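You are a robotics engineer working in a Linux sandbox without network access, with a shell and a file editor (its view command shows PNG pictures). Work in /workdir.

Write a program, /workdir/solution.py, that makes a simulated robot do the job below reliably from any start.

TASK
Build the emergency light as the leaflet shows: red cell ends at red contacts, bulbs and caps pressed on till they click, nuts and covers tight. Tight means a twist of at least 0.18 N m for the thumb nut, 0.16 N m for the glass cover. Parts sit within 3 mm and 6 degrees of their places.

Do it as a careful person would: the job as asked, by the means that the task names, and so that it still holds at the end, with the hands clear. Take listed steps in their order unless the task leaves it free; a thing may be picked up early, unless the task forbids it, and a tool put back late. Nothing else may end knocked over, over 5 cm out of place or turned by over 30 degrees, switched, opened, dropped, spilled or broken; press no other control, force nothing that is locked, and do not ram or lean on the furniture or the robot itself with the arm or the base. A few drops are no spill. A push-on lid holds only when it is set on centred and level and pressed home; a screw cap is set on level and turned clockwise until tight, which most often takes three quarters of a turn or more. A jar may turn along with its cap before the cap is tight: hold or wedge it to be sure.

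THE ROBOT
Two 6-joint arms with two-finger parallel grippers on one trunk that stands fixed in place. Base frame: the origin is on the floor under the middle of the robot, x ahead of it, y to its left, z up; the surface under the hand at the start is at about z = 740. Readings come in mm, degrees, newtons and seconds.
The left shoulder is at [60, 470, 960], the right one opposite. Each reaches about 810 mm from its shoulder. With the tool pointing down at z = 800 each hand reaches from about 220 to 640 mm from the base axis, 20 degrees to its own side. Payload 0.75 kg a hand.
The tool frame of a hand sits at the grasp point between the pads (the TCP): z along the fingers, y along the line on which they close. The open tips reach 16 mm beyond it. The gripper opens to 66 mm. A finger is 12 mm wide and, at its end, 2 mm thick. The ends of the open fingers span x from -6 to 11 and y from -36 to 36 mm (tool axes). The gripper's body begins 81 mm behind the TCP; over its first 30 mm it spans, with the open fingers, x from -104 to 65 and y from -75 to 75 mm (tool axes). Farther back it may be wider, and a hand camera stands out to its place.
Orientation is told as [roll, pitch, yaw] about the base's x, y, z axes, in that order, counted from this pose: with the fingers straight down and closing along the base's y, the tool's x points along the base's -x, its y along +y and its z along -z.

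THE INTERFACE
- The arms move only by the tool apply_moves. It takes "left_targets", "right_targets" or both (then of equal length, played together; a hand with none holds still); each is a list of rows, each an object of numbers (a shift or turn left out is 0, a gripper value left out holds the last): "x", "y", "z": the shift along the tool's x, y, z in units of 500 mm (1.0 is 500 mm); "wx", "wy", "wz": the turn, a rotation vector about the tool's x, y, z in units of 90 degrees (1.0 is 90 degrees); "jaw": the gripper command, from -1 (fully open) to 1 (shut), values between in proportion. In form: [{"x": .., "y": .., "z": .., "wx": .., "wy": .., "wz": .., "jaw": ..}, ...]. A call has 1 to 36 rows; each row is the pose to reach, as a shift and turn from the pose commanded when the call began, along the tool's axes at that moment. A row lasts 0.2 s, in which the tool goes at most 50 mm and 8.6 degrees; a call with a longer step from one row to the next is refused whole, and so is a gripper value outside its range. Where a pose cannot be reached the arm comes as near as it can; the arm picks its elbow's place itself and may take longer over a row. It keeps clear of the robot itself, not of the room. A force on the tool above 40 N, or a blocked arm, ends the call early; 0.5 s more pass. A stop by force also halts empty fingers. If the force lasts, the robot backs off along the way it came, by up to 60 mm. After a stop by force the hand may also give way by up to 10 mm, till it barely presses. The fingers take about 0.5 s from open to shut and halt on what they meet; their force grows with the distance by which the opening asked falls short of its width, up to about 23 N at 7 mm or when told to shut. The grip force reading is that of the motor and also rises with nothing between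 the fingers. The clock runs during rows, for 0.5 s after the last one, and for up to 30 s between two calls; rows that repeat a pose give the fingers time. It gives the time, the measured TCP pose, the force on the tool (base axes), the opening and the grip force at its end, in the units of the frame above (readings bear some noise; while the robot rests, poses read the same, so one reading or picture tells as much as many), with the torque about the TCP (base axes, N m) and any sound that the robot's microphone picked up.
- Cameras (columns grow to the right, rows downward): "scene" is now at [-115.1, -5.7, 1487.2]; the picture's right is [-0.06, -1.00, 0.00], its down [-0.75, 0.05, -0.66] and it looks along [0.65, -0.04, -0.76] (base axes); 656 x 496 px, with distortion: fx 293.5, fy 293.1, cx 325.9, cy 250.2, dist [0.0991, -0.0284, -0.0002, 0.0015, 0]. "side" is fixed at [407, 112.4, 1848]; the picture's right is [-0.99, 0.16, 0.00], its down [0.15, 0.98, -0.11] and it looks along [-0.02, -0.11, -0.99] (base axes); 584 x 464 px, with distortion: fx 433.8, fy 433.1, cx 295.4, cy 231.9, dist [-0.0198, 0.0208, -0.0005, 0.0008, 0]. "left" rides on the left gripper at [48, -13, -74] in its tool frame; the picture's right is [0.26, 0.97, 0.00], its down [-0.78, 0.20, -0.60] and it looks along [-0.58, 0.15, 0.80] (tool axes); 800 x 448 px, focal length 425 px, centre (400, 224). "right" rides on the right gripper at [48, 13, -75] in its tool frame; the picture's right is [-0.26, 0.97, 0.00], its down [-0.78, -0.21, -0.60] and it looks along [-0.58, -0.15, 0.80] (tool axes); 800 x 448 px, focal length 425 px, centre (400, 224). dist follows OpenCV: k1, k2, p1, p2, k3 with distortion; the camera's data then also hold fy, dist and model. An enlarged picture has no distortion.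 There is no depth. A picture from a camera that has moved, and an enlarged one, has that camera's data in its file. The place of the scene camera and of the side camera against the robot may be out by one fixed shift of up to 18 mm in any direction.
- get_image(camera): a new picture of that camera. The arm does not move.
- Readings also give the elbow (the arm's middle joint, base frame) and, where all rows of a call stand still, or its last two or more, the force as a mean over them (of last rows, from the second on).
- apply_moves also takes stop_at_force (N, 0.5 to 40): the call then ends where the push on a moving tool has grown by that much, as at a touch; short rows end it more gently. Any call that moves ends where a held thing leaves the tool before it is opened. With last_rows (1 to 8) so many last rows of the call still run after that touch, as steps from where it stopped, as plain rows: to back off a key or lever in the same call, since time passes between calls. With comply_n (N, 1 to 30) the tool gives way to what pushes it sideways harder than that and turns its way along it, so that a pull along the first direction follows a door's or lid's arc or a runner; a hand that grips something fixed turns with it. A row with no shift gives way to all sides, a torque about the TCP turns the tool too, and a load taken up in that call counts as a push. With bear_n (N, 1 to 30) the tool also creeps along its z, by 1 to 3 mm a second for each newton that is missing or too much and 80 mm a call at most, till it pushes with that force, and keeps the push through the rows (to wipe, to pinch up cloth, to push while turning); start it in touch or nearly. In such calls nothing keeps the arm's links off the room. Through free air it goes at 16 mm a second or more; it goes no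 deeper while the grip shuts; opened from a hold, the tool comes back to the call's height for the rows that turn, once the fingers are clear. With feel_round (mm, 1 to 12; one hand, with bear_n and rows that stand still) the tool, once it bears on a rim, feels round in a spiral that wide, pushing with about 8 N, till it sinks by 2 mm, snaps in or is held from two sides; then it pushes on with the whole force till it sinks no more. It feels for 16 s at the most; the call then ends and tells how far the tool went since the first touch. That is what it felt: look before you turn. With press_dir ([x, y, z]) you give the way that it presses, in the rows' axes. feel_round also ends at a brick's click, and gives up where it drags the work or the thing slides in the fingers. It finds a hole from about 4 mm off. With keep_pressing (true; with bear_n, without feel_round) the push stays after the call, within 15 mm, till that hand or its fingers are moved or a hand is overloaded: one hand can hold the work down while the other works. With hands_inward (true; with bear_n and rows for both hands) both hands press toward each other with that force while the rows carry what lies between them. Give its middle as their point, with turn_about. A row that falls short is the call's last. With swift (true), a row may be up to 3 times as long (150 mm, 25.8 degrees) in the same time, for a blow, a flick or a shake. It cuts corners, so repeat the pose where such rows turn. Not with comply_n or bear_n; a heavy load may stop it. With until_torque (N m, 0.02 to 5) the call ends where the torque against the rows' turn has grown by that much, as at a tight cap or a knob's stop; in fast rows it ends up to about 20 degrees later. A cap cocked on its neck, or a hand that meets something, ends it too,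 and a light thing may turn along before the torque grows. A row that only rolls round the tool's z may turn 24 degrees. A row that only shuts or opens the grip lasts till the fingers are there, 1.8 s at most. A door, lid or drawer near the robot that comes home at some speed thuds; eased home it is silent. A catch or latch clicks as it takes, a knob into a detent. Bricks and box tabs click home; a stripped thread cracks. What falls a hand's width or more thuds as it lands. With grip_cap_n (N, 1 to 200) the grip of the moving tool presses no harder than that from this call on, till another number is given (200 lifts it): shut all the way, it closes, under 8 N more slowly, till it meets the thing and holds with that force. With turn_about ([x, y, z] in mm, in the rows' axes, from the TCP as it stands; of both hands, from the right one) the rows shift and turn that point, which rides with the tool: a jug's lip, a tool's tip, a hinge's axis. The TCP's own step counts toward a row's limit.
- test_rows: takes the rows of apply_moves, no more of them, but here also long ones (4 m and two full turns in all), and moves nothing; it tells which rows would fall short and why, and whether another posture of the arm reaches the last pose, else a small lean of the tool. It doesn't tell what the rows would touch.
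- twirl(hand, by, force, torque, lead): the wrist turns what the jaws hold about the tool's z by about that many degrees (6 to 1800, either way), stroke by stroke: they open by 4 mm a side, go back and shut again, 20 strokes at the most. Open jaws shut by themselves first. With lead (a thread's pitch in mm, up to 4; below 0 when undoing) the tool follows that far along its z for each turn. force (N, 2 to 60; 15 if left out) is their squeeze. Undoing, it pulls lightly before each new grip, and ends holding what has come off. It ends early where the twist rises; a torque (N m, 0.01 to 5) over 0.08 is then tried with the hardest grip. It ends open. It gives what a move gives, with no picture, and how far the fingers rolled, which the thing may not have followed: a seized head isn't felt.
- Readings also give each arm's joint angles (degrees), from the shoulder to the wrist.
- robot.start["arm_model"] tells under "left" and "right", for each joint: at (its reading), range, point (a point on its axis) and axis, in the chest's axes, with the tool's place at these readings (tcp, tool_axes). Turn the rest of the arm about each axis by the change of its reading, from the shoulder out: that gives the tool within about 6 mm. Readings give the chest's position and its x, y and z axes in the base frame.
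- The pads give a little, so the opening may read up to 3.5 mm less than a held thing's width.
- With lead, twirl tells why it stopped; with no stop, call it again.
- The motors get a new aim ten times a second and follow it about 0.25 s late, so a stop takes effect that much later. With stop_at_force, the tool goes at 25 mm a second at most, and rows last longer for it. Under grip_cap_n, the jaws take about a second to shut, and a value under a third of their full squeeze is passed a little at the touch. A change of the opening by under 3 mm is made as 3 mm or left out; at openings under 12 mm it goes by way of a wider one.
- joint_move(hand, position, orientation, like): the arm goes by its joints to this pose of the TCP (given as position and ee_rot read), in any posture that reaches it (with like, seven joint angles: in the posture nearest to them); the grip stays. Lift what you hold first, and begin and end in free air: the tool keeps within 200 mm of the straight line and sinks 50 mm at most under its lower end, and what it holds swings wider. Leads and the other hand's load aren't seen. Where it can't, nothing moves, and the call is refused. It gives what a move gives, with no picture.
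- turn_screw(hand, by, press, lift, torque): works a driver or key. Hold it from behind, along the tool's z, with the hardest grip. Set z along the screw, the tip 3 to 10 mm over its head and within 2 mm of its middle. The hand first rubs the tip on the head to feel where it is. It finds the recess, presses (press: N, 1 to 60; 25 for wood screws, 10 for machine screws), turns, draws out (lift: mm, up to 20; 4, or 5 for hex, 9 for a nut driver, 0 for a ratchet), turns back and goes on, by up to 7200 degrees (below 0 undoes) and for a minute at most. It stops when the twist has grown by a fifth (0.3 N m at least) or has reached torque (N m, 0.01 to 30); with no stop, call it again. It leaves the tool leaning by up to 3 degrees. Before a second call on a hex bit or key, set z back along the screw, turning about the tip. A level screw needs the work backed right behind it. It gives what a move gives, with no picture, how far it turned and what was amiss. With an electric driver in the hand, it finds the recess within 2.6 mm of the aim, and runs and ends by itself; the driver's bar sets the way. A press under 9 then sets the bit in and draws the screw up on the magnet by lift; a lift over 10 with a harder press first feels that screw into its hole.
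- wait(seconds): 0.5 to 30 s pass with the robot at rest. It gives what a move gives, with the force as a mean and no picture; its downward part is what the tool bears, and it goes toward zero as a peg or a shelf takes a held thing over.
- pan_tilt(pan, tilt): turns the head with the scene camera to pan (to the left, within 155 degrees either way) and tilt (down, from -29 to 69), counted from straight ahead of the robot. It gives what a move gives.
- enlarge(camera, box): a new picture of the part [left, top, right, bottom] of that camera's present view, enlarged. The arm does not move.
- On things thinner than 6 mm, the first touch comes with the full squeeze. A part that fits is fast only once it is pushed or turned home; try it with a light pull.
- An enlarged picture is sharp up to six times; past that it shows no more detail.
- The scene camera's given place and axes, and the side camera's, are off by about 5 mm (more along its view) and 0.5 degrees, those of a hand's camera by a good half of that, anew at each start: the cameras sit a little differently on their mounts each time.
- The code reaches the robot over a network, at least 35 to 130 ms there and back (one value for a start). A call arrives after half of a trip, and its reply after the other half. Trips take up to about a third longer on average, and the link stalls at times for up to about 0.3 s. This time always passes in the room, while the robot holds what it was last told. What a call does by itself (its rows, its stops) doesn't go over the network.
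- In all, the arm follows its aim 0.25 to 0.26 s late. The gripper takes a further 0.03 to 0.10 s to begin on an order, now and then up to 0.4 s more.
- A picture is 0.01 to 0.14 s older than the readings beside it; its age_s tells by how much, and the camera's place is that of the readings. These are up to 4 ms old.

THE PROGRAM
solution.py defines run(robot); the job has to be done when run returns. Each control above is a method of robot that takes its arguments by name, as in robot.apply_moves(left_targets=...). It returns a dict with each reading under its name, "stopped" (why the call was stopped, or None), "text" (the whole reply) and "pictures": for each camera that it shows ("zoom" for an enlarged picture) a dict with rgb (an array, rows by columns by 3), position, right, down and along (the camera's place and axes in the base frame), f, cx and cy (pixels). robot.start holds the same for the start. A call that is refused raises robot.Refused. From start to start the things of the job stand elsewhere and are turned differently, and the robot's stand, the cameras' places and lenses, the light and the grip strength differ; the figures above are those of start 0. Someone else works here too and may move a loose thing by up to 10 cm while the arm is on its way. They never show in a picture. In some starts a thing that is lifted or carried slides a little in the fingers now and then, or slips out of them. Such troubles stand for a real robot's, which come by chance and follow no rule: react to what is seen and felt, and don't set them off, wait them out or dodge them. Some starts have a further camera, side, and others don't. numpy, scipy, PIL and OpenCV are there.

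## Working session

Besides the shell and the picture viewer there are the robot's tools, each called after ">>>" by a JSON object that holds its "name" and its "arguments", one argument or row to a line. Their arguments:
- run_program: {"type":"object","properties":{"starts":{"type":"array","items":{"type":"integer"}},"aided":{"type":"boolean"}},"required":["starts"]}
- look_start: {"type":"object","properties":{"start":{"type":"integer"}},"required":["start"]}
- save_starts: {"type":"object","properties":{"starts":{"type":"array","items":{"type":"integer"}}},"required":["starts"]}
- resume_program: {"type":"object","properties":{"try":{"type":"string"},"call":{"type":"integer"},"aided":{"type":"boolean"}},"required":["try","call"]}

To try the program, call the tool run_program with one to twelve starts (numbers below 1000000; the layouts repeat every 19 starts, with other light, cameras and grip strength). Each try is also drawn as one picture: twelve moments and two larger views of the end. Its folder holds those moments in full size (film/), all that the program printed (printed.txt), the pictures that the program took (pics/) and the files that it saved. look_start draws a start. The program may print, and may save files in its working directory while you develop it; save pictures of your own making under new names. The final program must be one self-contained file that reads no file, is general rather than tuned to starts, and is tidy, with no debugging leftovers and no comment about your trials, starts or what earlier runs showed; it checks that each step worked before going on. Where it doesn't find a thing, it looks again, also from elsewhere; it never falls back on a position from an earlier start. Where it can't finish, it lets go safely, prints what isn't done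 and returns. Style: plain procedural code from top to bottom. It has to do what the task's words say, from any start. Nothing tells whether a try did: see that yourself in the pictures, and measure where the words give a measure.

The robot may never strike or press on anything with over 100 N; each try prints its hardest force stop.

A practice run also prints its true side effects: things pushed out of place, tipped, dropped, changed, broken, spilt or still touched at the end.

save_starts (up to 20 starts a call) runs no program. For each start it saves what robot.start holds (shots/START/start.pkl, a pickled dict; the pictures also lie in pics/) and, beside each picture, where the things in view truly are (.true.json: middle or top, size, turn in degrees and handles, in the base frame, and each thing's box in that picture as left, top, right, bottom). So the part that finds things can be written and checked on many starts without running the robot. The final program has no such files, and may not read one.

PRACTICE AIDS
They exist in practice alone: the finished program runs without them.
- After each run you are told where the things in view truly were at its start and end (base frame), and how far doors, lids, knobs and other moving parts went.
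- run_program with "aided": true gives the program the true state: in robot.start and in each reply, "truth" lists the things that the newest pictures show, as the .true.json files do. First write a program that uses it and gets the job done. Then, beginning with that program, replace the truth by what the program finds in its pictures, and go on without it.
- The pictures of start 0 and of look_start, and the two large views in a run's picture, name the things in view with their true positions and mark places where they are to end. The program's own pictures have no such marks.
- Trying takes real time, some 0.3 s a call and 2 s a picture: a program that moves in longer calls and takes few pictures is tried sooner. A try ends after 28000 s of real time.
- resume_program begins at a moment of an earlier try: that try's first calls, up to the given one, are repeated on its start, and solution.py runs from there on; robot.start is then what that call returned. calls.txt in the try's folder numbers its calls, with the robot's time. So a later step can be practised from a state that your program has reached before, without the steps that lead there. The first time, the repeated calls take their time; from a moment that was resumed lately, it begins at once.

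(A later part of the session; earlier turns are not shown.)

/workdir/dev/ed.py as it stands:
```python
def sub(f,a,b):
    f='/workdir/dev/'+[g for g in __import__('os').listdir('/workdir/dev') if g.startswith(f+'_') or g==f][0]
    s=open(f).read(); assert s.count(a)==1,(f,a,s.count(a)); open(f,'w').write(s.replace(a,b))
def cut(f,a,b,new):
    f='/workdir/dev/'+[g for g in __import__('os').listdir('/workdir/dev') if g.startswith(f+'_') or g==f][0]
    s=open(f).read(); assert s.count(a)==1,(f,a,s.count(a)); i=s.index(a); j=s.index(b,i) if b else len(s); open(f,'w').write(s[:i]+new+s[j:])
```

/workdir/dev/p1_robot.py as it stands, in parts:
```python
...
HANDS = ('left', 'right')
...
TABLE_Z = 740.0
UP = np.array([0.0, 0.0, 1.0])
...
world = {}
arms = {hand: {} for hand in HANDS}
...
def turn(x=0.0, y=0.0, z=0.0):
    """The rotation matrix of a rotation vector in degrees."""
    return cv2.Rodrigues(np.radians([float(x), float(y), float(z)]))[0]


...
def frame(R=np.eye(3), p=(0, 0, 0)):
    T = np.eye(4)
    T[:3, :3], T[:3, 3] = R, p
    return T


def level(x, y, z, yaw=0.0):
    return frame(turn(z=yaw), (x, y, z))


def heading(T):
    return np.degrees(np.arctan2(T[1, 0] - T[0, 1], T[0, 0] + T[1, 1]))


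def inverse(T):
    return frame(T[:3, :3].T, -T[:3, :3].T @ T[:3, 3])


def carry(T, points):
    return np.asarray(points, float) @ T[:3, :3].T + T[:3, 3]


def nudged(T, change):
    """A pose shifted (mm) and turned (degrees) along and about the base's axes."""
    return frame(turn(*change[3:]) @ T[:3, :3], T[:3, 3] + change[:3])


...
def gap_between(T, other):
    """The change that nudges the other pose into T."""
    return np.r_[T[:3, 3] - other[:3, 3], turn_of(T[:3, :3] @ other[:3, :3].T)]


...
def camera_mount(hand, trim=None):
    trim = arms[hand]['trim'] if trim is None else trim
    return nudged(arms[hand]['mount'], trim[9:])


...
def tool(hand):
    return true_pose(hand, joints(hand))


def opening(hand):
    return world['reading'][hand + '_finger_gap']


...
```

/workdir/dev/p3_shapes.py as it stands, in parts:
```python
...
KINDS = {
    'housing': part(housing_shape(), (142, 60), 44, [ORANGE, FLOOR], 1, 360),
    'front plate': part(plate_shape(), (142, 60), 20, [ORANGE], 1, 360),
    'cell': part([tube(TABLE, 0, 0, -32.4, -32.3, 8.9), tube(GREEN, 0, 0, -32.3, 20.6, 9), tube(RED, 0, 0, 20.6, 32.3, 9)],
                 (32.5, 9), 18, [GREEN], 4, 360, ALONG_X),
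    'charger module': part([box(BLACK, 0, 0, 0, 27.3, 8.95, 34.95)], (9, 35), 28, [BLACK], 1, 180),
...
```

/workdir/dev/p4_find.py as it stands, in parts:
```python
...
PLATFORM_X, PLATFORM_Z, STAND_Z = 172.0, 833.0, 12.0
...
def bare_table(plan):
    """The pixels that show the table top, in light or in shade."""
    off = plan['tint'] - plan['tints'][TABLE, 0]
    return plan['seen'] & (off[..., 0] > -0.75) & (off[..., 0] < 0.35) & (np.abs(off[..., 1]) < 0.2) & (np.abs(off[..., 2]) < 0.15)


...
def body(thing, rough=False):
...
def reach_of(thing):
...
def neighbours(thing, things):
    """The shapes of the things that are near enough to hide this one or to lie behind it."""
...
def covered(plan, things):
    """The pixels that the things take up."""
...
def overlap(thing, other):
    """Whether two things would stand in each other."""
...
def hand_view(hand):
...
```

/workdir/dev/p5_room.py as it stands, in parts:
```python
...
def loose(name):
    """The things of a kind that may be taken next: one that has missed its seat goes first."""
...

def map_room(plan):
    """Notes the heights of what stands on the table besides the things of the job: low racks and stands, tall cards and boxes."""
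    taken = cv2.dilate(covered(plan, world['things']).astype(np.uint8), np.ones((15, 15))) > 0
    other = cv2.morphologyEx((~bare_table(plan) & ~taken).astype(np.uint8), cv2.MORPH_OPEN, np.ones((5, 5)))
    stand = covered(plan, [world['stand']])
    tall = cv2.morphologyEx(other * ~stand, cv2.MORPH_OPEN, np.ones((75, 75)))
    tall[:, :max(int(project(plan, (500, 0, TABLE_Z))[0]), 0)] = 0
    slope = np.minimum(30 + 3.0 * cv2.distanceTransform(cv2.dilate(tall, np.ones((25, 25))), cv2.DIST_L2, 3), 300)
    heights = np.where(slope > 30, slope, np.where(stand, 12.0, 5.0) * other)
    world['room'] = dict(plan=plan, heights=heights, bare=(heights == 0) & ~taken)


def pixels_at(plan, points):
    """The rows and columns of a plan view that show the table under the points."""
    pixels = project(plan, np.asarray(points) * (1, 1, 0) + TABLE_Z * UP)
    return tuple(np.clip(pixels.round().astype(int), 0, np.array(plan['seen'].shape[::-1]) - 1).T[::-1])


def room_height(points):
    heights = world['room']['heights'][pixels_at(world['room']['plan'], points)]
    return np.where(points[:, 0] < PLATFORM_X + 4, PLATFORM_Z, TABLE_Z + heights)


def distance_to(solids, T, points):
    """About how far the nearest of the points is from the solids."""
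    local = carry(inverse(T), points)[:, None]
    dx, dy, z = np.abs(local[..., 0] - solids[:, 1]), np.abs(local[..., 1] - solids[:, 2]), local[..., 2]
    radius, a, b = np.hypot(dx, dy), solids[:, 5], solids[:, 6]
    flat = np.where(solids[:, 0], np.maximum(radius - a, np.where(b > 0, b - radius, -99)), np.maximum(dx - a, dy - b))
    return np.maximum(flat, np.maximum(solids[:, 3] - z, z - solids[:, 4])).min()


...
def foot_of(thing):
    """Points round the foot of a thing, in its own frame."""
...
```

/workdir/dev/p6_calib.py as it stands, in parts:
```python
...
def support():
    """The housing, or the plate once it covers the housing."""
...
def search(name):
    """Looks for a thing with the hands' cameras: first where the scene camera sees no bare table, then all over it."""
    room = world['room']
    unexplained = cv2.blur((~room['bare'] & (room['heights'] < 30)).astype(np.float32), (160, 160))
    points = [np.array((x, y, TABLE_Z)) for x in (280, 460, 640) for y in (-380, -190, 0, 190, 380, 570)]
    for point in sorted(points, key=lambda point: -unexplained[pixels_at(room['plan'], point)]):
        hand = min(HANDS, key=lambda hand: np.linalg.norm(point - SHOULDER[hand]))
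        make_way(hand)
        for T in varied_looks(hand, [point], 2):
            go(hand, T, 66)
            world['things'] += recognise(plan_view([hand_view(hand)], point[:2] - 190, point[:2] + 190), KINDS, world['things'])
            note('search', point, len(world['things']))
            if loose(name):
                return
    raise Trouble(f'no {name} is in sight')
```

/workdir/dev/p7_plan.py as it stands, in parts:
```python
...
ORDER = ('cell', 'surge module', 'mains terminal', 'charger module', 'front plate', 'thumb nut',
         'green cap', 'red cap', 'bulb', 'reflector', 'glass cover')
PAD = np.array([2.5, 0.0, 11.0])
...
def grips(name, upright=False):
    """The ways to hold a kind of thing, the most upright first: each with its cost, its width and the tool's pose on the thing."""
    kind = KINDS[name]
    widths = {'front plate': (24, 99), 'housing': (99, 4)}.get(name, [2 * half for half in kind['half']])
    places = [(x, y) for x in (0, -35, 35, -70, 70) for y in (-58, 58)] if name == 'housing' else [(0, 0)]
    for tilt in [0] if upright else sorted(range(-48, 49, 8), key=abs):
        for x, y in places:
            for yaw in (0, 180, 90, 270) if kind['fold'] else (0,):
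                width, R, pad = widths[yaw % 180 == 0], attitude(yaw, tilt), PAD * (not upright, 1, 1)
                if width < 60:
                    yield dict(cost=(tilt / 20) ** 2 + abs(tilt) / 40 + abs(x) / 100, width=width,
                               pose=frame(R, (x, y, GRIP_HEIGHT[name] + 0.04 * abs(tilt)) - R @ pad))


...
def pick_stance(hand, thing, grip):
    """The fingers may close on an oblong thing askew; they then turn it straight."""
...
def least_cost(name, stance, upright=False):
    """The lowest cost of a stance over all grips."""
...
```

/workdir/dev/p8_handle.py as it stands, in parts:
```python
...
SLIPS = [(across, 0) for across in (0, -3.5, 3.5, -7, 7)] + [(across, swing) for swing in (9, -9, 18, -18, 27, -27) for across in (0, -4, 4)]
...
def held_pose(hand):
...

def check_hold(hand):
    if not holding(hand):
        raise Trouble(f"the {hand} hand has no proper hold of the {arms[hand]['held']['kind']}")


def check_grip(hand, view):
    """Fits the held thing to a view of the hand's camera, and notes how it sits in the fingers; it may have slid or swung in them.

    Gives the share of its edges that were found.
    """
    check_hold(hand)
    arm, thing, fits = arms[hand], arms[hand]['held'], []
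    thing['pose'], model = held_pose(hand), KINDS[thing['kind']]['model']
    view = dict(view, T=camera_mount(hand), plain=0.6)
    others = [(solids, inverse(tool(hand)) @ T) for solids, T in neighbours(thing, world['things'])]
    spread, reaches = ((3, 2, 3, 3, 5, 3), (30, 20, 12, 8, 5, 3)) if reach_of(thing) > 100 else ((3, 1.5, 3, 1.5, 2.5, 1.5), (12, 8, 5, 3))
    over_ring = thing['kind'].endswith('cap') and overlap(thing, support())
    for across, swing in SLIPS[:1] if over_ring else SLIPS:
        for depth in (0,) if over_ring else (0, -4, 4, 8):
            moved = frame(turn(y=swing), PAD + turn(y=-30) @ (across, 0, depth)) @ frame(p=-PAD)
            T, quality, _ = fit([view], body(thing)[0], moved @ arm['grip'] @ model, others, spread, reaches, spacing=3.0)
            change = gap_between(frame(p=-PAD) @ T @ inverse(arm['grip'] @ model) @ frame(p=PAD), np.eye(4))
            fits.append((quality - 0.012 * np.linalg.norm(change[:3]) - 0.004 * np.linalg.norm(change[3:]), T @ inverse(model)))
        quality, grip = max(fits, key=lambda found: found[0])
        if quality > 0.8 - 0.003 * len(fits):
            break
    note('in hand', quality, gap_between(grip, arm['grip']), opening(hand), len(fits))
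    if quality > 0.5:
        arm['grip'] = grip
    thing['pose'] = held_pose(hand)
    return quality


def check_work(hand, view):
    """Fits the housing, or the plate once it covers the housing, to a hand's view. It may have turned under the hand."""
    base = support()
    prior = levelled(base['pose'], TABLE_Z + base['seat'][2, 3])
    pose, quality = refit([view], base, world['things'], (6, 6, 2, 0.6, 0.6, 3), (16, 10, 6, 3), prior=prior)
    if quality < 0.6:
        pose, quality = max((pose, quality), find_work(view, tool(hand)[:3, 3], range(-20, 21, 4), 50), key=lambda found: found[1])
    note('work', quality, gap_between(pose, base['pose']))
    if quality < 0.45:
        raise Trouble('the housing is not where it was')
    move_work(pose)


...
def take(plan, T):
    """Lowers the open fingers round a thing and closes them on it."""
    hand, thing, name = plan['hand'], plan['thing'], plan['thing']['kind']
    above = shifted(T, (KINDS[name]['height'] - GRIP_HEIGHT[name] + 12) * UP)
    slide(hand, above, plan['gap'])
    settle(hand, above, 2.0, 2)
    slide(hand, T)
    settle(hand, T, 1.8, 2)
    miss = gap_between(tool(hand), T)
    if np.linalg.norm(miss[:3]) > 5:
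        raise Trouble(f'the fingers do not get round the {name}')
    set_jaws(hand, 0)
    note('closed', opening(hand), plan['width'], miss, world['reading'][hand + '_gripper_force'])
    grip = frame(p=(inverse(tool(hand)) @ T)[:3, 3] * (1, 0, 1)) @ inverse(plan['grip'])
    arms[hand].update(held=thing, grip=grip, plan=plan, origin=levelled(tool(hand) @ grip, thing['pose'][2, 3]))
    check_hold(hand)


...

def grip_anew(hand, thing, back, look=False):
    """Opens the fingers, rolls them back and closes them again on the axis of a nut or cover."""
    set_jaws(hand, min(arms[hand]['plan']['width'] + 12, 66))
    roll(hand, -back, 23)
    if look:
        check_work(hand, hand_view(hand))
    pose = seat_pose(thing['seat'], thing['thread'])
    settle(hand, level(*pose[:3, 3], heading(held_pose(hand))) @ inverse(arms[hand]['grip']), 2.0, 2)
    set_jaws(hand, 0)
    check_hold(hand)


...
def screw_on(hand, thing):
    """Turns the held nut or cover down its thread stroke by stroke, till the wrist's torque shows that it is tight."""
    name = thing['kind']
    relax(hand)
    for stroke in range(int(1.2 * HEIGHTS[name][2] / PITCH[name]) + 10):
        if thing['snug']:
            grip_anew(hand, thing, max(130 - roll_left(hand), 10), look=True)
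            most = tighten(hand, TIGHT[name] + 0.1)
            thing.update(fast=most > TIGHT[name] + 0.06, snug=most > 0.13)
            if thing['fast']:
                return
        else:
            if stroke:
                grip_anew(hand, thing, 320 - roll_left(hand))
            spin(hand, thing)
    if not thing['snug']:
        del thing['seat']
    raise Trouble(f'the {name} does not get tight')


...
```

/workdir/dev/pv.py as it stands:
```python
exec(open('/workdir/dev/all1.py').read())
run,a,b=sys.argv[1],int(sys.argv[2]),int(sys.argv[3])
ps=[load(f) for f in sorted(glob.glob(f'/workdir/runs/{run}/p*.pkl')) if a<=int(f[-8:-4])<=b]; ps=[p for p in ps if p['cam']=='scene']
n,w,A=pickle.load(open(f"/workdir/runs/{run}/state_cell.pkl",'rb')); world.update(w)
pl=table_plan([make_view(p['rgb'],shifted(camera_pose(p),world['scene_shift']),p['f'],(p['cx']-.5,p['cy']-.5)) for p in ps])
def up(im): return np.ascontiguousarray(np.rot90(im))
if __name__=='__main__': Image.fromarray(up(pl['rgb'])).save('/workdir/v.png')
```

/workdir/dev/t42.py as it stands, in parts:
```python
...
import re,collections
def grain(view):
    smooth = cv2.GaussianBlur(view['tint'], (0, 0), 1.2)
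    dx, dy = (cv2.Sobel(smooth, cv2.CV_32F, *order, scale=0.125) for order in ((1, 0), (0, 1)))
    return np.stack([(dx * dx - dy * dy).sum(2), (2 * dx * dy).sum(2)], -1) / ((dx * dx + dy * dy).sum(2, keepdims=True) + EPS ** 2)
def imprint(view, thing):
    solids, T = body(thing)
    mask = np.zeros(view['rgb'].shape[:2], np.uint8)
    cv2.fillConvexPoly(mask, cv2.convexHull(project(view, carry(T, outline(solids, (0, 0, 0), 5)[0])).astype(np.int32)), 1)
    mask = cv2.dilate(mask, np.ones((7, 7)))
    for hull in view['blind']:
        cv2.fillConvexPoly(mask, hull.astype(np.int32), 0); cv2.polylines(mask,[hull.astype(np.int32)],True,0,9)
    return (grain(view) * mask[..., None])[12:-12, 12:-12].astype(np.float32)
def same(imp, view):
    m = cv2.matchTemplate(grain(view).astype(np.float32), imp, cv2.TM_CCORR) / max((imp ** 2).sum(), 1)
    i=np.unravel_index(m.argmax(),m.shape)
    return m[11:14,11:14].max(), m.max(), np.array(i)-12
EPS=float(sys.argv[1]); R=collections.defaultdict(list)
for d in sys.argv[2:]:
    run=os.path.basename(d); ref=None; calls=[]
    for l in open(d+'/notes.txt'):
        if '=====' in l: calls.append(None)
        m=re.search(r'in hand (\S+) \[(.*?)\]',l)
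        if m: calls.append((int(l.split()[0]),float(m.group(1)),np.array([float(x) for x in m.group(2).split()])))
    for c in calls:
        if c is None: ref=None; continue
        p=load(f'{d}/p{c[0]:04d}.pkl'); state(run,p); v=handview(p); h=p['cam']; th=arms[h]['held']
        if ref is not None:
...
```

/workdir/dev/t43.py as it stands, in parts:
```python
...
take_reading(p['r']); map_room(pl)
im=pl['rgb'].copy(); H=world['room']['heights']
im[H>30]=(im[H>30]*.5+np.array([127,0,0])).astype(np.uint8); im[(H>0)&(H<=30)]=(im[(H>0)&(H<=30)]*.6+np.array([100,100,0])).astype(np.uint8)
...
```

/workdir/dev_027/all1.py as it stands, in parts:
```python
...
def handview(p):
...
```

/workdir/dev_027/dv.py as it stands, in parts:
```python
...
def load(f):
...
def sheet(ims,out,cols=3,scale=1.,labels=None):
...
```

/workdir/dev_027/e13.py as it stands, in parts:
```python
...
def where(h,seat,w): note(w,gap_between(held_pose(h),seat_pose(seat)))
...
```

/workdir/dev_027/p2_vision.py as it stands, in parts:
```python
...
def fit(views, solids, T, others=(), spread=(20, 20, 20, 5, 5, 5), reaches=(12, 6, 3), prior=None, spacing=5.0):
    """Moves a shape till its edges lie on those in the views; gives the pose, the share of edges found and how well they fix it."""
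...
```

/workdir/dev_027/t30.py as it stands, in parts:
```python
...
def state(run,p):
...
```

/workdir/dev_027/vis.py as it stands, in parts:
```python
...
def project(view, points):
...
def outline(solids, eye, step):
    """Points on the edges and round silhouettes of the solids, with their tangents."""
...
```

View /workdir/v.png

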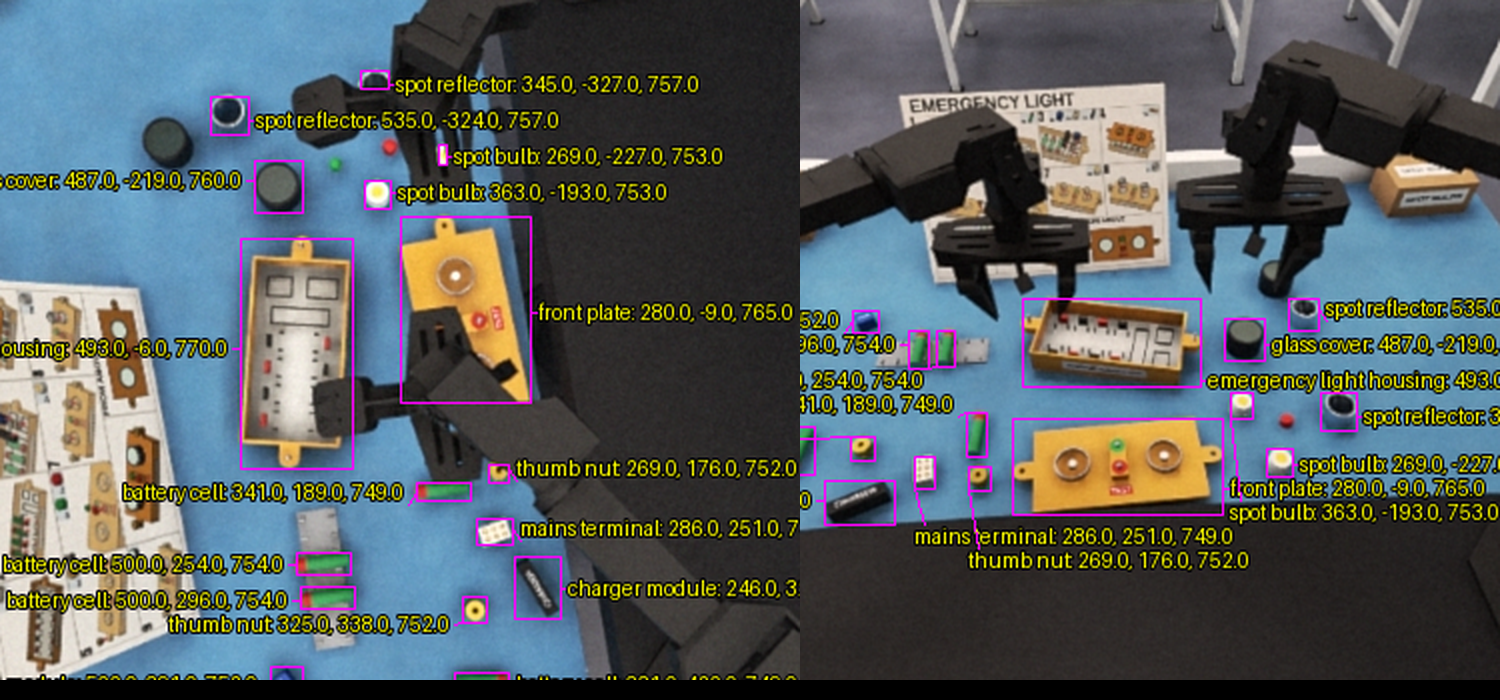

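```bash
cd /workdir && export OMP_NUM_THREADS=1; cat > dev/t44.py <<'E'
exec(open('/workdir/dev/all1.py').read())
import collections
def note(*a): pass
rng=np.random.default_rng(1); N=int(sys.argv[1]); tot=collections.Counter(); bad=collections.Counter(); ims=[]
for d in sys.argv[2:]:
    marks=[]
    for name in ORDER:
        f=f'{d}/state_{name.split()[0]}.pkl'
        if name=='front plate' or not os.path.exists(f) : continue
        if name=='cell': f=f'{d}/state_cell.pkl'
        n,w,A=pickle.load(open(f,'rb')); world.update(w); world['failed']=[]
        for h in HANDS: arms[h].update(A[h])
        pl=world['room']['plan']; old=world['room']['heights']
        solid=cv2.erode((old>30).astype(np.uint8),np.ones((25,25)))|((old>0)&(old<30))
        away=cv2.distanceTransform(1-solid,cv2.DIST_L2,3)
        keep=world['things']; map_room(pl); world['room']['heights']=np.where((world['room']['heights']<30)&(old==0),0,world['room']['heights']) 
        cands=loose(name)
        for th in cands:
            world['things']=[t for t in keep if t is th or not any(t is c for c in cands)]; T0=th['pose']
            for k in range(N):
                a=rng.uniform(0,6.283); r=rng.uniform(50,100); yaw=rng.uniform(-30,30)
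                th['pose']=level(T0[0,3]+r*np.cos(a),T0[1,3]+r*np.sin(a),740,heading(T0)+yaw)
                foot=carry(th['pose'],foot_of(th))
                if foot[:,0].min()<185 or away[pixels_at(pl,foot)].min()<12: continue
                if min([distance_to(*body(o),foot+z*UP) for o in keep if o is not th for z in (6,14)])<12: continue
                c=min(least_cost(name,lambda g:pick_stance(h,th,g)) for h in HANDS); tot[name]+=1
                if c==np.inf: bad[name]+=1; marks.append((name,foot))
            th['pose']=T0
    n,w,A=pickle.load(open(f'{d}/state_cell.pkl','rb')); pl=w['room']['plan']; im=pl['rgb'].copy()
    for name,foot in marks: cv2.polylines(im,[cv2.convexHull(project(pl,foot).astype(np.int32))],True,(255,255,0) if name=='cell' else (255,0,255),3)
    ims.append(np.ascontiguousarray(np.rot90(im)))
print({k:(bad[k],tot[k]) for k in tot},sum(bad.values())/sum(tot.values()))
sheet(ims,'/workdir/v.png',3,.42)
E
time python dev/t44.py 6 runs/034* runs/035*
```

```text
{'cell': (5, 115), 'surge module': (0, 49), 'mains terminal': (0, 45), 'thumb nut': (0, 107), 'red cap': (0, 54), 'bulb': (0, 120), 'reflector': (4, 127), 'glass cover': (2, 131), 'charger module': (2, 52), 'green cap': (0, 52)} 0.015258215962441314
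real	1m55.421s
user	1m53.657s
sys	0m1.439s
```

View /workdir/v.png

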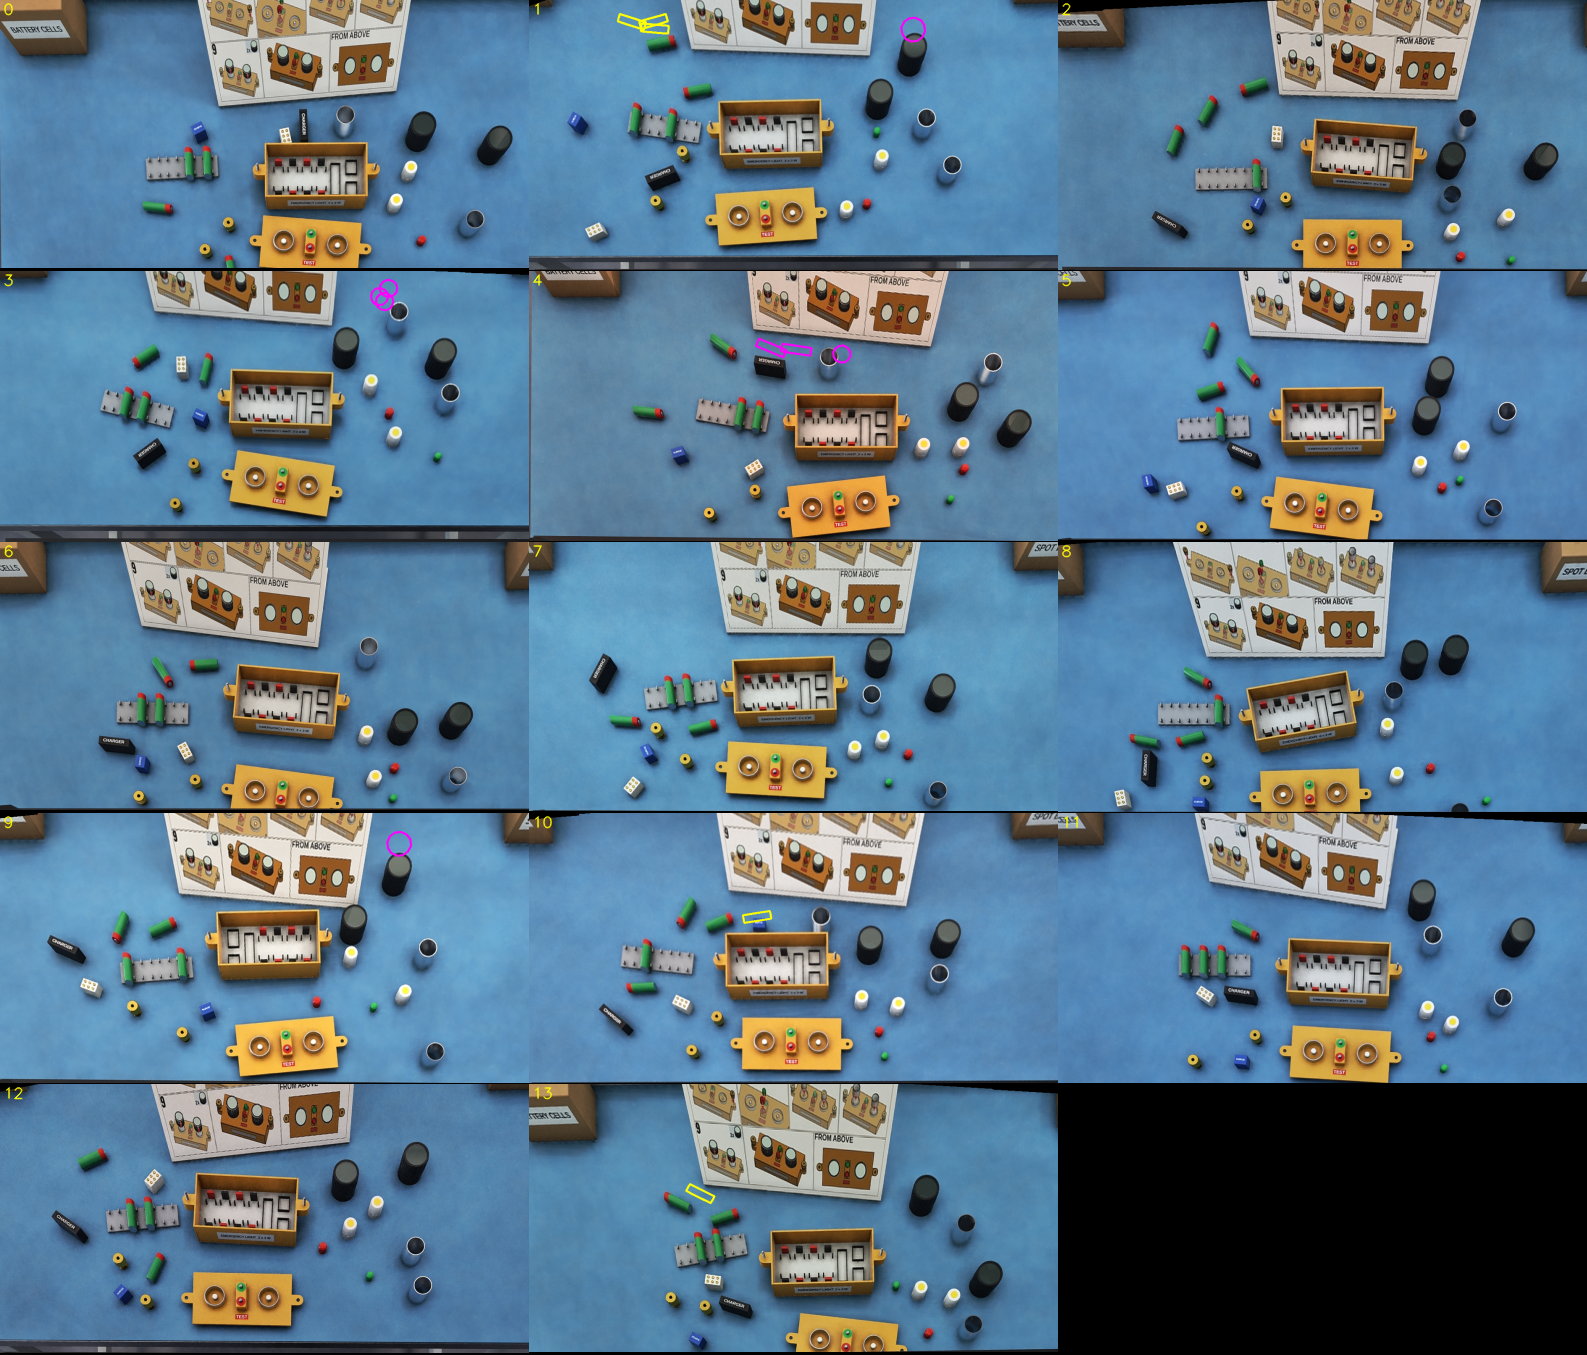

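```bash
cd /workdir && export OMP_NUM_THREADS=1; cp -r dev dev_035; python - <<'E'
exec(open('/workdir/dev/ed.py').read())
cut('p5','def map_room(plan):','def distance_to(','''def map_room(plan):
    """Notes the heights of what stands on the table besides the things of the job: low racks, the sloping leaflet and steep boxes."""
    taken = cv2.dilate(covered(plan, world['things']).astype(np.uint8), np.ones((15, 15))) > 0
    other = cv2.morphologyEx((~bare_table(plan) & ~taken).astype(np.uint8), cv2.MORPH_OPEN, np.ones((5, 5)))
    stand = covered(plan, [world['stand']])
    tall = cv2.morphologyEx(other * ~stand, cv2.MORPH_OPEN, np.ones((75, 75)))
    tall[:, :max(int(project(plan, (500, 0, TABLE_Z))[0]), 0)] = 0
    tall = cv2.dilate(tall, np.ones((17, 17)))
    _, labels, sizes, _ = cv2.connectedComponentsWithStats(tall)
    slopes = cv2.dilate(np.where(sizes[:, cv2.CC_STAT_HEIGHT] > 300, 1.4, 6.0)[labels] * tall, np.ones((101, 1)))
    world['room'] = dict(plan=plan, low=np.where(stand, 12.0, 5.0) * other, high=np.minimum(slopes.cumsum(1), 300),
                         tall=tall > 0, bare=(other + tall == 0) & ~taken)


def pixels_at(plan, points):
    """The rows and columns of a plan view that show the points."""
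    pixels = np.clip(project(plan, points).round().astype(int), 0, np.array(plan['seen'].shape[::-1]) - 1)
    return tuple(pixels.T[::-1])


def room_height(points):
    """How high the room is built up under the points; a tall thing counts where the scene camera has it in line with the point."""
    room = world['room']
    under = pixels_at(room['plan'], points * (1, 1, 0) + TABLE_Z * UP)
    heights = np.maximum(room['low'][under], room['high'][under] * room['tall'][pixels_at(room['plan'], points)])
    return np.where(points[:, 0] < PLATFORM_X + 4, PLATFORM_Z, TABLE_Z + heights)


''')
sub('p6',"(~room['bare'] & (room['heights'] < 30))","(~room['bare'] & ~room['tall'])")
sub('p7',"range(-48, 49, 8), key=abs","range(-64, 65, 8), key=abs")
E
sed -i "s/old=world\['room'\]\['heights'\]/old=world['room']['heights']/; s/keep=world\['things'\]; map_room(pl); .*/keep=world['things']; map_room(pl); world['room']['low']*=(old>0)/" dev/t44.py
sed -i "s/H=world\['room'\]\['heights'\]/H=world['room']['low']+40*world['room']['tall']/" dev/t43.py
python dev/t43.py 035_start43 156 159; python dev/t44.py 6 runs/034* runs/035*
```

```text
[649.47 323.17 741.95] -4.50487023327761 None 0.8225806451612904
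left [(16, np.float64(5.6)), (16, np.float64(6.8)), (24, np.float64(0.9)), (24, np.float64(2.2)), (32, np.float64(1.7)), (32, np.float64(2.9))]
right []
{'cell': (3, 115), 'surge module': (0, 49), 'mains terminal': (0, 45), 'thumb nut': (0, 107), 'red cap': (0, 54), 'bulb': (1, 120), 'reflector': (4, 127), 'glass cover': (3, 131), 'charger module': (2, 52), 'green cap': (0, 52)} 0.015258215962441314
```

View /workdir/v.png

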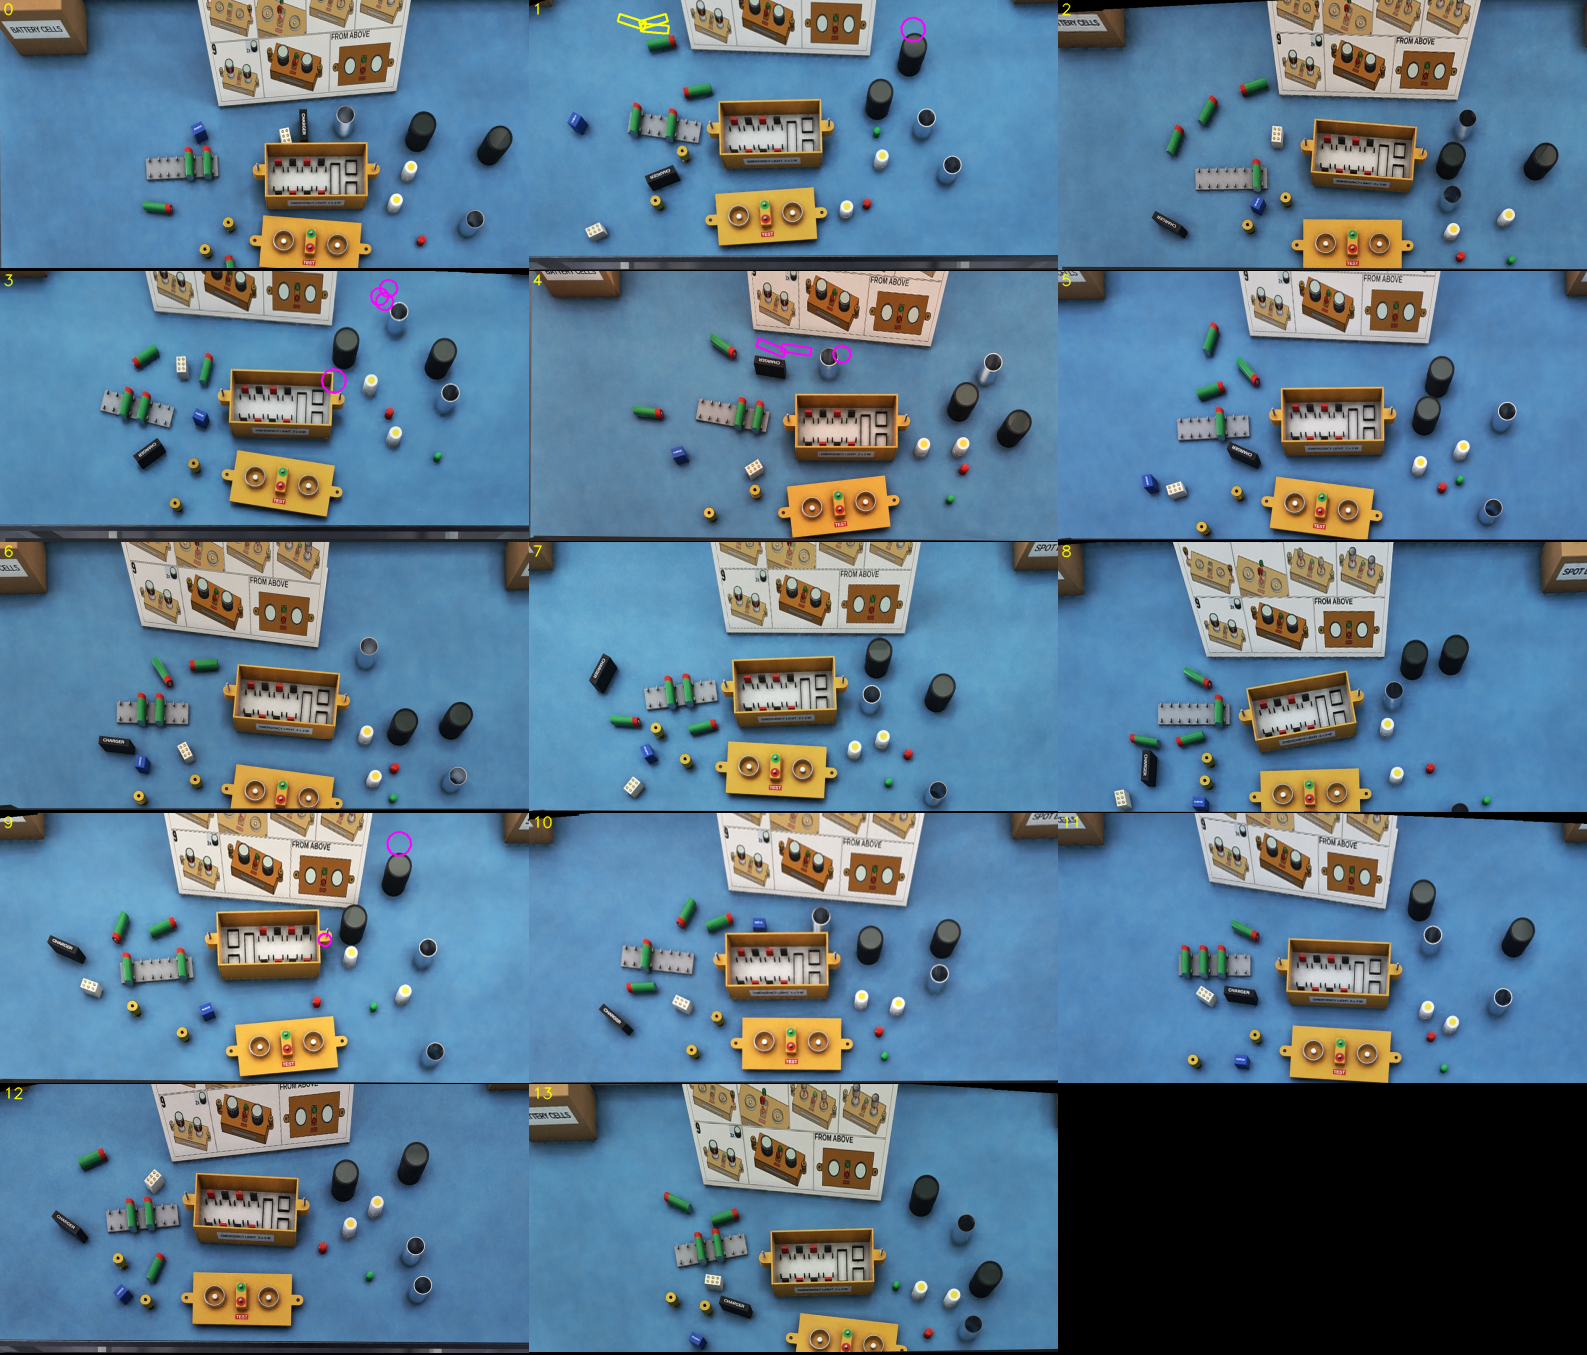

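```bash
cd /workdir && export OMP_NUM_THREADS=1; python - <<'E'
exec(open('/workdir/dev/ed.py').read())
sub('p7',"range(-64, 65, 8), key=abs","range(-48, 49, 8), key=abs")
sub('p8','''def check_grip(hand, view):''','''def grain(view):
    """The directions of the edges in a view, whichever of their sides is the brighter."""
    smooth = cv2.GaussianBlur(view['tint'], (0, 0), 1.2)
    dx, dy = (cv2.Sobel(smooth, cv2.CV_32F, *order, scale=0.125) for order in ((1, 0), (0, 1)))
    return np.stack([(dx * dx - dy * dy).sum(2), (2 * dx * dy).sum(2)], -1) / ((dx * dx + dy * dy).sum(2, keepdims=True) + 0.001)


def imprint(view, thing):
    """The grain of a held thing alone, without a border of 12 pixels."""
    solids, T = body(thing)
    own, fingers = np.zeros((2,) + view['rgb'].shape[:2], np.uint8)
    cv2.fillConvexPoly(own, cv2.convexHull(project(view, carry(T, outline(solids, (0, 0, 0), 5)[0])).astype(np.int32)), 1)
    for hull in view['blind']:
        cv2.fillConvexPoly(fingers, hull.astype(np.int32), 1)
    return (grain(view) * (cv2.dilate(own, np.ones((7, 7))) > cv2.dilate(fingers, np.ones((9, 9))))[..., None])[12:-12, 12:-12]


def resemblance(view, earlier):
    """How well a view repeats an earlier imprint, and how many pixels from where it was."""
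    if earlier is None:
        return 0.0, 0
    match = cv2.matchTemplate(grain(view), earlier, cv2.TM_CCORR) / max(np.sum(earlier ** 2), 50)
    return match.max(), np.abs(np.array(np.unravel_index(match.argmax(), match.shape)) - 12).max()


def check_grip(hand, view):''')
cut('p8','''    check_hold(hand)
    arm, thing, fits = arms[hand], arms[hand]['held'], []''','def check_work(','''    check_hold(hand)
    arm, thing, fits = arms[hand], arms[hand]['held'], []
    thing['pose'], model = held_pose(hand), KINDS[thing['kind']]['model']
    likeness, offset = resemblance(view, arm['imprint'])
    if likeness > 0.7 and offset < 2:
        return likeness
    near = dict(view, T=camera_mount(hand), plain=0.6)
    others = [(solids, inverse(tool(hand)) @ T) for solids, T in neighbours(thing, world['things'])]
    spread, reaches = ((3, 2, 3, 3, 5, 3), (30, 20, 12, 8, 5, 3)) if reach_of(thing) > 100 else ((3, 1.5, 3, 1.5, 2.5, 1.5), (12, 8, 5, 3))
    narrow = likeness > 0.7 or thing['kind'].endswith('cap') and overlap(thing, support())
    for across, swing in SLIPS[:1] if narrow else SLIPS:
        for depth in (0,) if narrow else (0, -4, 4, 8):
            moved = frame(turn(y=swing), PAD + turn(y=-30) @ (across, 0, depth)) @ frame(p=-PAD)
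            T, quality, _ = fit([near], body(thing)[0], moved @ arm['grip'] @ model, others, spread, reaches, spacing=3.0)
            change = gap_between(frame(p=-PAD) @ T @ inverse(arm['grip'] @ model) @ frame(p=PAD), np.eye(4))
            fits.append((quality - 0.02 * np.linalg.norm(change[:3]) - 0.004 * np.linalg.norm(change[3:]), quality, T @ inverse(model)))
        score, quality, grip = max(fits, key=lambda found: found[0])
        if score > 0.78 - 0.003 * len(fits):
            break
    note('in hand', quality, gap_between(grip, arm['grip']), opening(hand), len(fits), likeness, offset)
    if quality > 0.55:
        arm['grip'] = grip
    thing['pose'] = held_pose(hand)
    arm['imprint'] = imprint(view, thing) if quality > 0.65 else None
    return quality


''')
sub('p8',"arms[hand].update(held=thing, grip=grip, plan=plan,","arms[hand].update(held=thing, grip=grip, plan=plan, imprint=None,")
sub('p8','''def grip_anew(hand, thing, back, look=False):''','''def grip_anew(hand, thing, back):''')
sub('p8','''    if look:
        check_work(hand, hand_view(hand))
''','''    check_work(hand, hand_view(hand))
''')
sub('p8',", 10), look=True)",", 10))")
E
cat dev/t38.py dev/t35.py dev/t40.py
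```

```text
exec(open('/workdir/dev/t37.py').read().rsplit('if __name__',1)[0])
L=[]
def note(*a): L.append(a)
for run in sys.argv[1:]:
    last=None
    for n,p,v,q0,g0 in inhands(run):
        h=p['cam']; th=arms[h]['held']; g=inverse(arms[h]['plan']['grip']); old=nudged(arms[h]['grip'],g0)
        if last is not None and np.allclose(last[0],arms[h]['origin']): arms[h]['grip']=last[1]
        world['things']=built(); t=time.time(); check_grip(h,v); G=arms[h]['grip']; last=(arms[h]['origin'],G); c=carry(inverse(g),PAD)
        print(run[-2:],n,h[0],th['kind'][:9].ljust(9),'%.2f %.2f'%(q0,L[-1][1]),L[-1][-1],(carry(G,c)-PAD).round(1),turn_of(G[:3,:3]@g[:3,:3].T).round(1),'tilt %.0f'%np.degrees(np.arccos(-g[2,2])),'%.1fs'%(time.time()-t))
exec(open('/workdir/dev/t30.py').read().split("if __name__")[0])
import re
def hovers(run):
    xy=None
    for l in open(f'/workdir/runs/{run}/notes.txt'):
        if '=====' in l: xy=np.array(re.findall(r'\[(.*?)\]',l)[0].split(),float)
        m=re.match(r'(\d+) t\d+ hover (.*) (\d\.\d\d) \[(.*)\]',l)
        if m:
            p=load(f'/workdir/runs/{run}/p{int(m[1]):04d}.pkl'); state(run,p); v=handview(p); name=m[2]
            th=min([t for t in world['things'] if t['kind']==name]+[dict(kind=name,pose=np.eye(4))],key=lambda t:np.linalg.norm(t['pose'][:2,3]-xy))
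            if np.linalg.norm(th['pose'][:2,3]-xy)>3:
                if KINDS[name]['fold']: continue
                th['pose']=level(*xy,740)
            yield int(m[1]),p,v,th,float(m[3]),np.array(m[4].split(),float)
if __name__=='__main__':
  for run in sys.argv[1:]:
    for n,p,v,th,q0,g0 in hovers(run):
        kind=KINDS[th['kind']]; others=neighbours(th,world['things']); eye=v['T'][:3,3]; res=[]
        for dz in (-8,-4,0,4,8):
            P=shifted(th['pose'],(g0[0],g0[1],0))@level(0,0,0,g0[5]); c=P[:3,3]+kind['height']*.7*UP; ray=(c-eye)/(c-eye)[2]; P=shifted(P,ray*dz)
            T,q,_=fit([dict(v,plain=.6)],kind['solids'],P@kind['model'],others,(8,8,5,.5,.5,8),(12,8,5,3)); res.append((q,T@inverse(kind['model'])))
        q,P=max(res,key=lambda r:r[0]); g=gap_between(P,th['pose'])
        print(run[-2:],n,p['cam'][0],th['kind'][:9].ljust(9),'%.2f %.2f'%(q0,q),g0[:3],g[:3].round(1),'z%.1f'%(P[2,3]-740),th['pose'][:2,3].round())
exec(open('/workdir/dev/t30.py').read().split("if __name__")[0])
import re
L=[]
def note(*a): L.append(a)
for run in sys.argv[1:]:
    for l in open(f'/workdir/runs/{run}/notes.txt'):
        if '=====' in l: xy=np.array(re.findall(r'\[(.*?)\]',l)[1].split(),float)
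        m=re.match(r'(\d+) t\d+ seen (.*) (\d\.\d\d) \[(.*)\]',l)
        if m:
            p=load(f'/workdir/runs/{run}/p{int(m[1]):04d}.pkl'); name=m[2]; k=ORDER.index(name)
            st='glass' if name=='glass cover' else ORDER[k+1].split()[0]
            _,w,_=pickle.load(open(f'/workdir/runs/{run}/state_{st}.pkl','rb')); world.update(w); v=handview(p); world['things']=built()
            if name=='glass cover':
                for s in seats(name): world['things'].append(dict(kind=name,seat=s,pose=seat_pose(s)))
            th=min(things_of(name),key=lambda t:np.linalg.norm(t['pose'][:2,3]-xy))
            try:
                move_work(shifted(support()['pose'],np.r_[xy-th['pose'][:2,3],0])); check_work(v); check_work(v)
            except Trouble: print('lost'); continue
            P,q=locate(v,th,6); g=gap_between(P,th['pose'])
            print(name[:9].ljust(9),run[-2:],m[1],m[3],'%.2f'%q,g[[0,1,2,5]].round(1),'work %.2f'%L[-1][1])
```

```bash
cd /workdir && export OMP_NUM_THREADS=1; cat > dev/t45.py <<'E'
exec(open('/workdir/dev/t30.py').read().split("if __name__")[0])
import re,collections
L=[]
def note(*a): L.append(a)
skip=tot=0
for d in sys.argv[1:]:
    run=os.path.basename(d); last=None
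    for l in open(d+'/notes.txt'):
        if '=====' in l: last=None
        m=re.search(r'in hand (\S+) \[(.*?)\]',l)
        if not m: continue
        n,q0,g0=int(l.split()[0]),float(m[1]),np.array(m[2].split(),float)
        p=load(f'{d}/p{n:04d}.pkl'); state(run,p); v=handview(p); h=p['cam']; th=arms[h]['held']
        world['things']=[t for t in p['things']]; k=[i for i,t in enumerate(p['things']) if t is th]
        old=nudged(arms[h]['grip'],g0*(q0>.5)); arms[h]['imprint']=None
        if last: arms[h]['grip'],arms[h]['imprint']=last
        L.clear(); q=check_grip(h,v); last=(arms[h]['grip'],arms[h]['imprint']); tot+=1; skip+=not L
        g=gap_between(arms[h]['grip'],old)
        if np.abs(g[:3]).max()>1.5 or np.abs(g[3:]).max()>2.5 or q<.55: print(run[-2:],n,th['kind'][:9],'old %.2f'%q0,g0[[0,2,4]],'new %.2f'%q,'diff',g.round(1),L[-1][-3:] if L else 'same')
print(skip,tot)
E
(python dev/t45.py runs/035_start{21,23,26,29} > /tmp/a.txt &  python dev/t45.py runs/035_start{31,32,33,43} > /tmp/b.txt; wait); cat /tmp/a.txt /tmp/b.txt | sed 's/np.float32//g;s/np.int64//g'
```

```text
21 239 charger m old 0.93 [ 0.2 -1.6 -0.5] new 0.89 diff [-0.2  0.2  1.6  0.8  0.5 -0.2] same
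21 242 charger m old 0.88 [ 0.  -0.1 -0. ] new 0.86 diff [-0.2  0.3  1.6  0.8  0.5 -0. ] same
21 462 green cap old -0.00 [0. 0. 0.] new 0.00 diff [ 0.2 -0.1 -0.2 -0.  -0.  -0. ] (1, (0.65864116), (1))
21 574 bulb old 0.90 [-0.   0.1  0.3] new 0.98 diff [ 0.  -0.1 -0.9 -0.4 -2.6  0. ] same
26 220 charger m old 0.82 [-4.6  4.4 -0.4] new 0.88 diff [ 4.6 -0.9 -4.4 -0.4  0.4  0.2] same
26 223 charger m old 0.77 [ 0.  -0.1  0.1] new 0.89 diff [ 4.6 -1.3 -4.3  0.   0.3 -0. ] same
143 268
31 583 reflector old 0.88 [1.  0.8 2.6] new 0.98 diff [-1.   0.3 -0.9 -0.4 -2.7 -0.2] same
31 585 reflector old 0.91 [-0.   0.2  0.1] new 0.95 diff [-1.1  0.9 -1.1 -1.4 -2.8 -0.8] same
32 164 surge mod old 0.91 [ 0.4 -1.9 -1.8] new 0.93 diff [-0.4  0.1  1.9  0.1  1.8 -0.1] same
32 463 red cap old 0.81 [-3.3  5.9 -0.3] new 0.83 diff [ 2.8  1.3 -6.9  0.2  0.2  0. ] (4, 0.0, 0)
32 466 red cap old 0.86 [ 0.  -0.2 -0. ] new 0.86 diff [ 2.9  1.4 -7.1  0.2  0.2  0.1] (1, (0.6107967), (1))
32 469 red cap old 0.82 [-0.   0.1  0. ] new 0.75 diff [ 2.9  1.5 -7.2  0.2  0.2  0.1] same
32 600 reflector old 0.64 [-3.8  6.4 -0.2] new 0.74 diff [-1.  -0.1 -2.   0.5 -3.7  0.5] (68, 0.0, 0)
32 604 reflector old 0.90 [-0.4 -0.5 -0.9] new 0.99 diff [-0.6 -0.4 -1.5  0.7 -2.8  0.6] same
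32 607 reflector old 0.87 [0.2 0.3 0.6] new 0.96 diff [-0.9 -0.2 -1.8  0.6 -3.4  0.5] same
33 229 charger m old 0.75 [ 2.3 -2.4 -0.3] new 0.87 diff [-2.3  0.7  2.4  0.3  0.3  0.5] same
33 233 charger m old 0.91 [-0.3 -0.4 -0.1] new 0.80 diff [-2.   0.6  2.8  0.3  0.4  0.5] same
33 236 charger m old 0.91 [-0.7 -0.7 -0.7] new 0.94 diff [-2.5  0.6  2.4  0.3 -0.   0.1] (4, (0.59070104), (5))
33 242 charger m old 0.90 [0.6 0.4 0.6] new 0.94 diff [-2.3  0.5  2.2  0.3 -0.2  0.1] (1, (0.70444673), (5))
109 216
```

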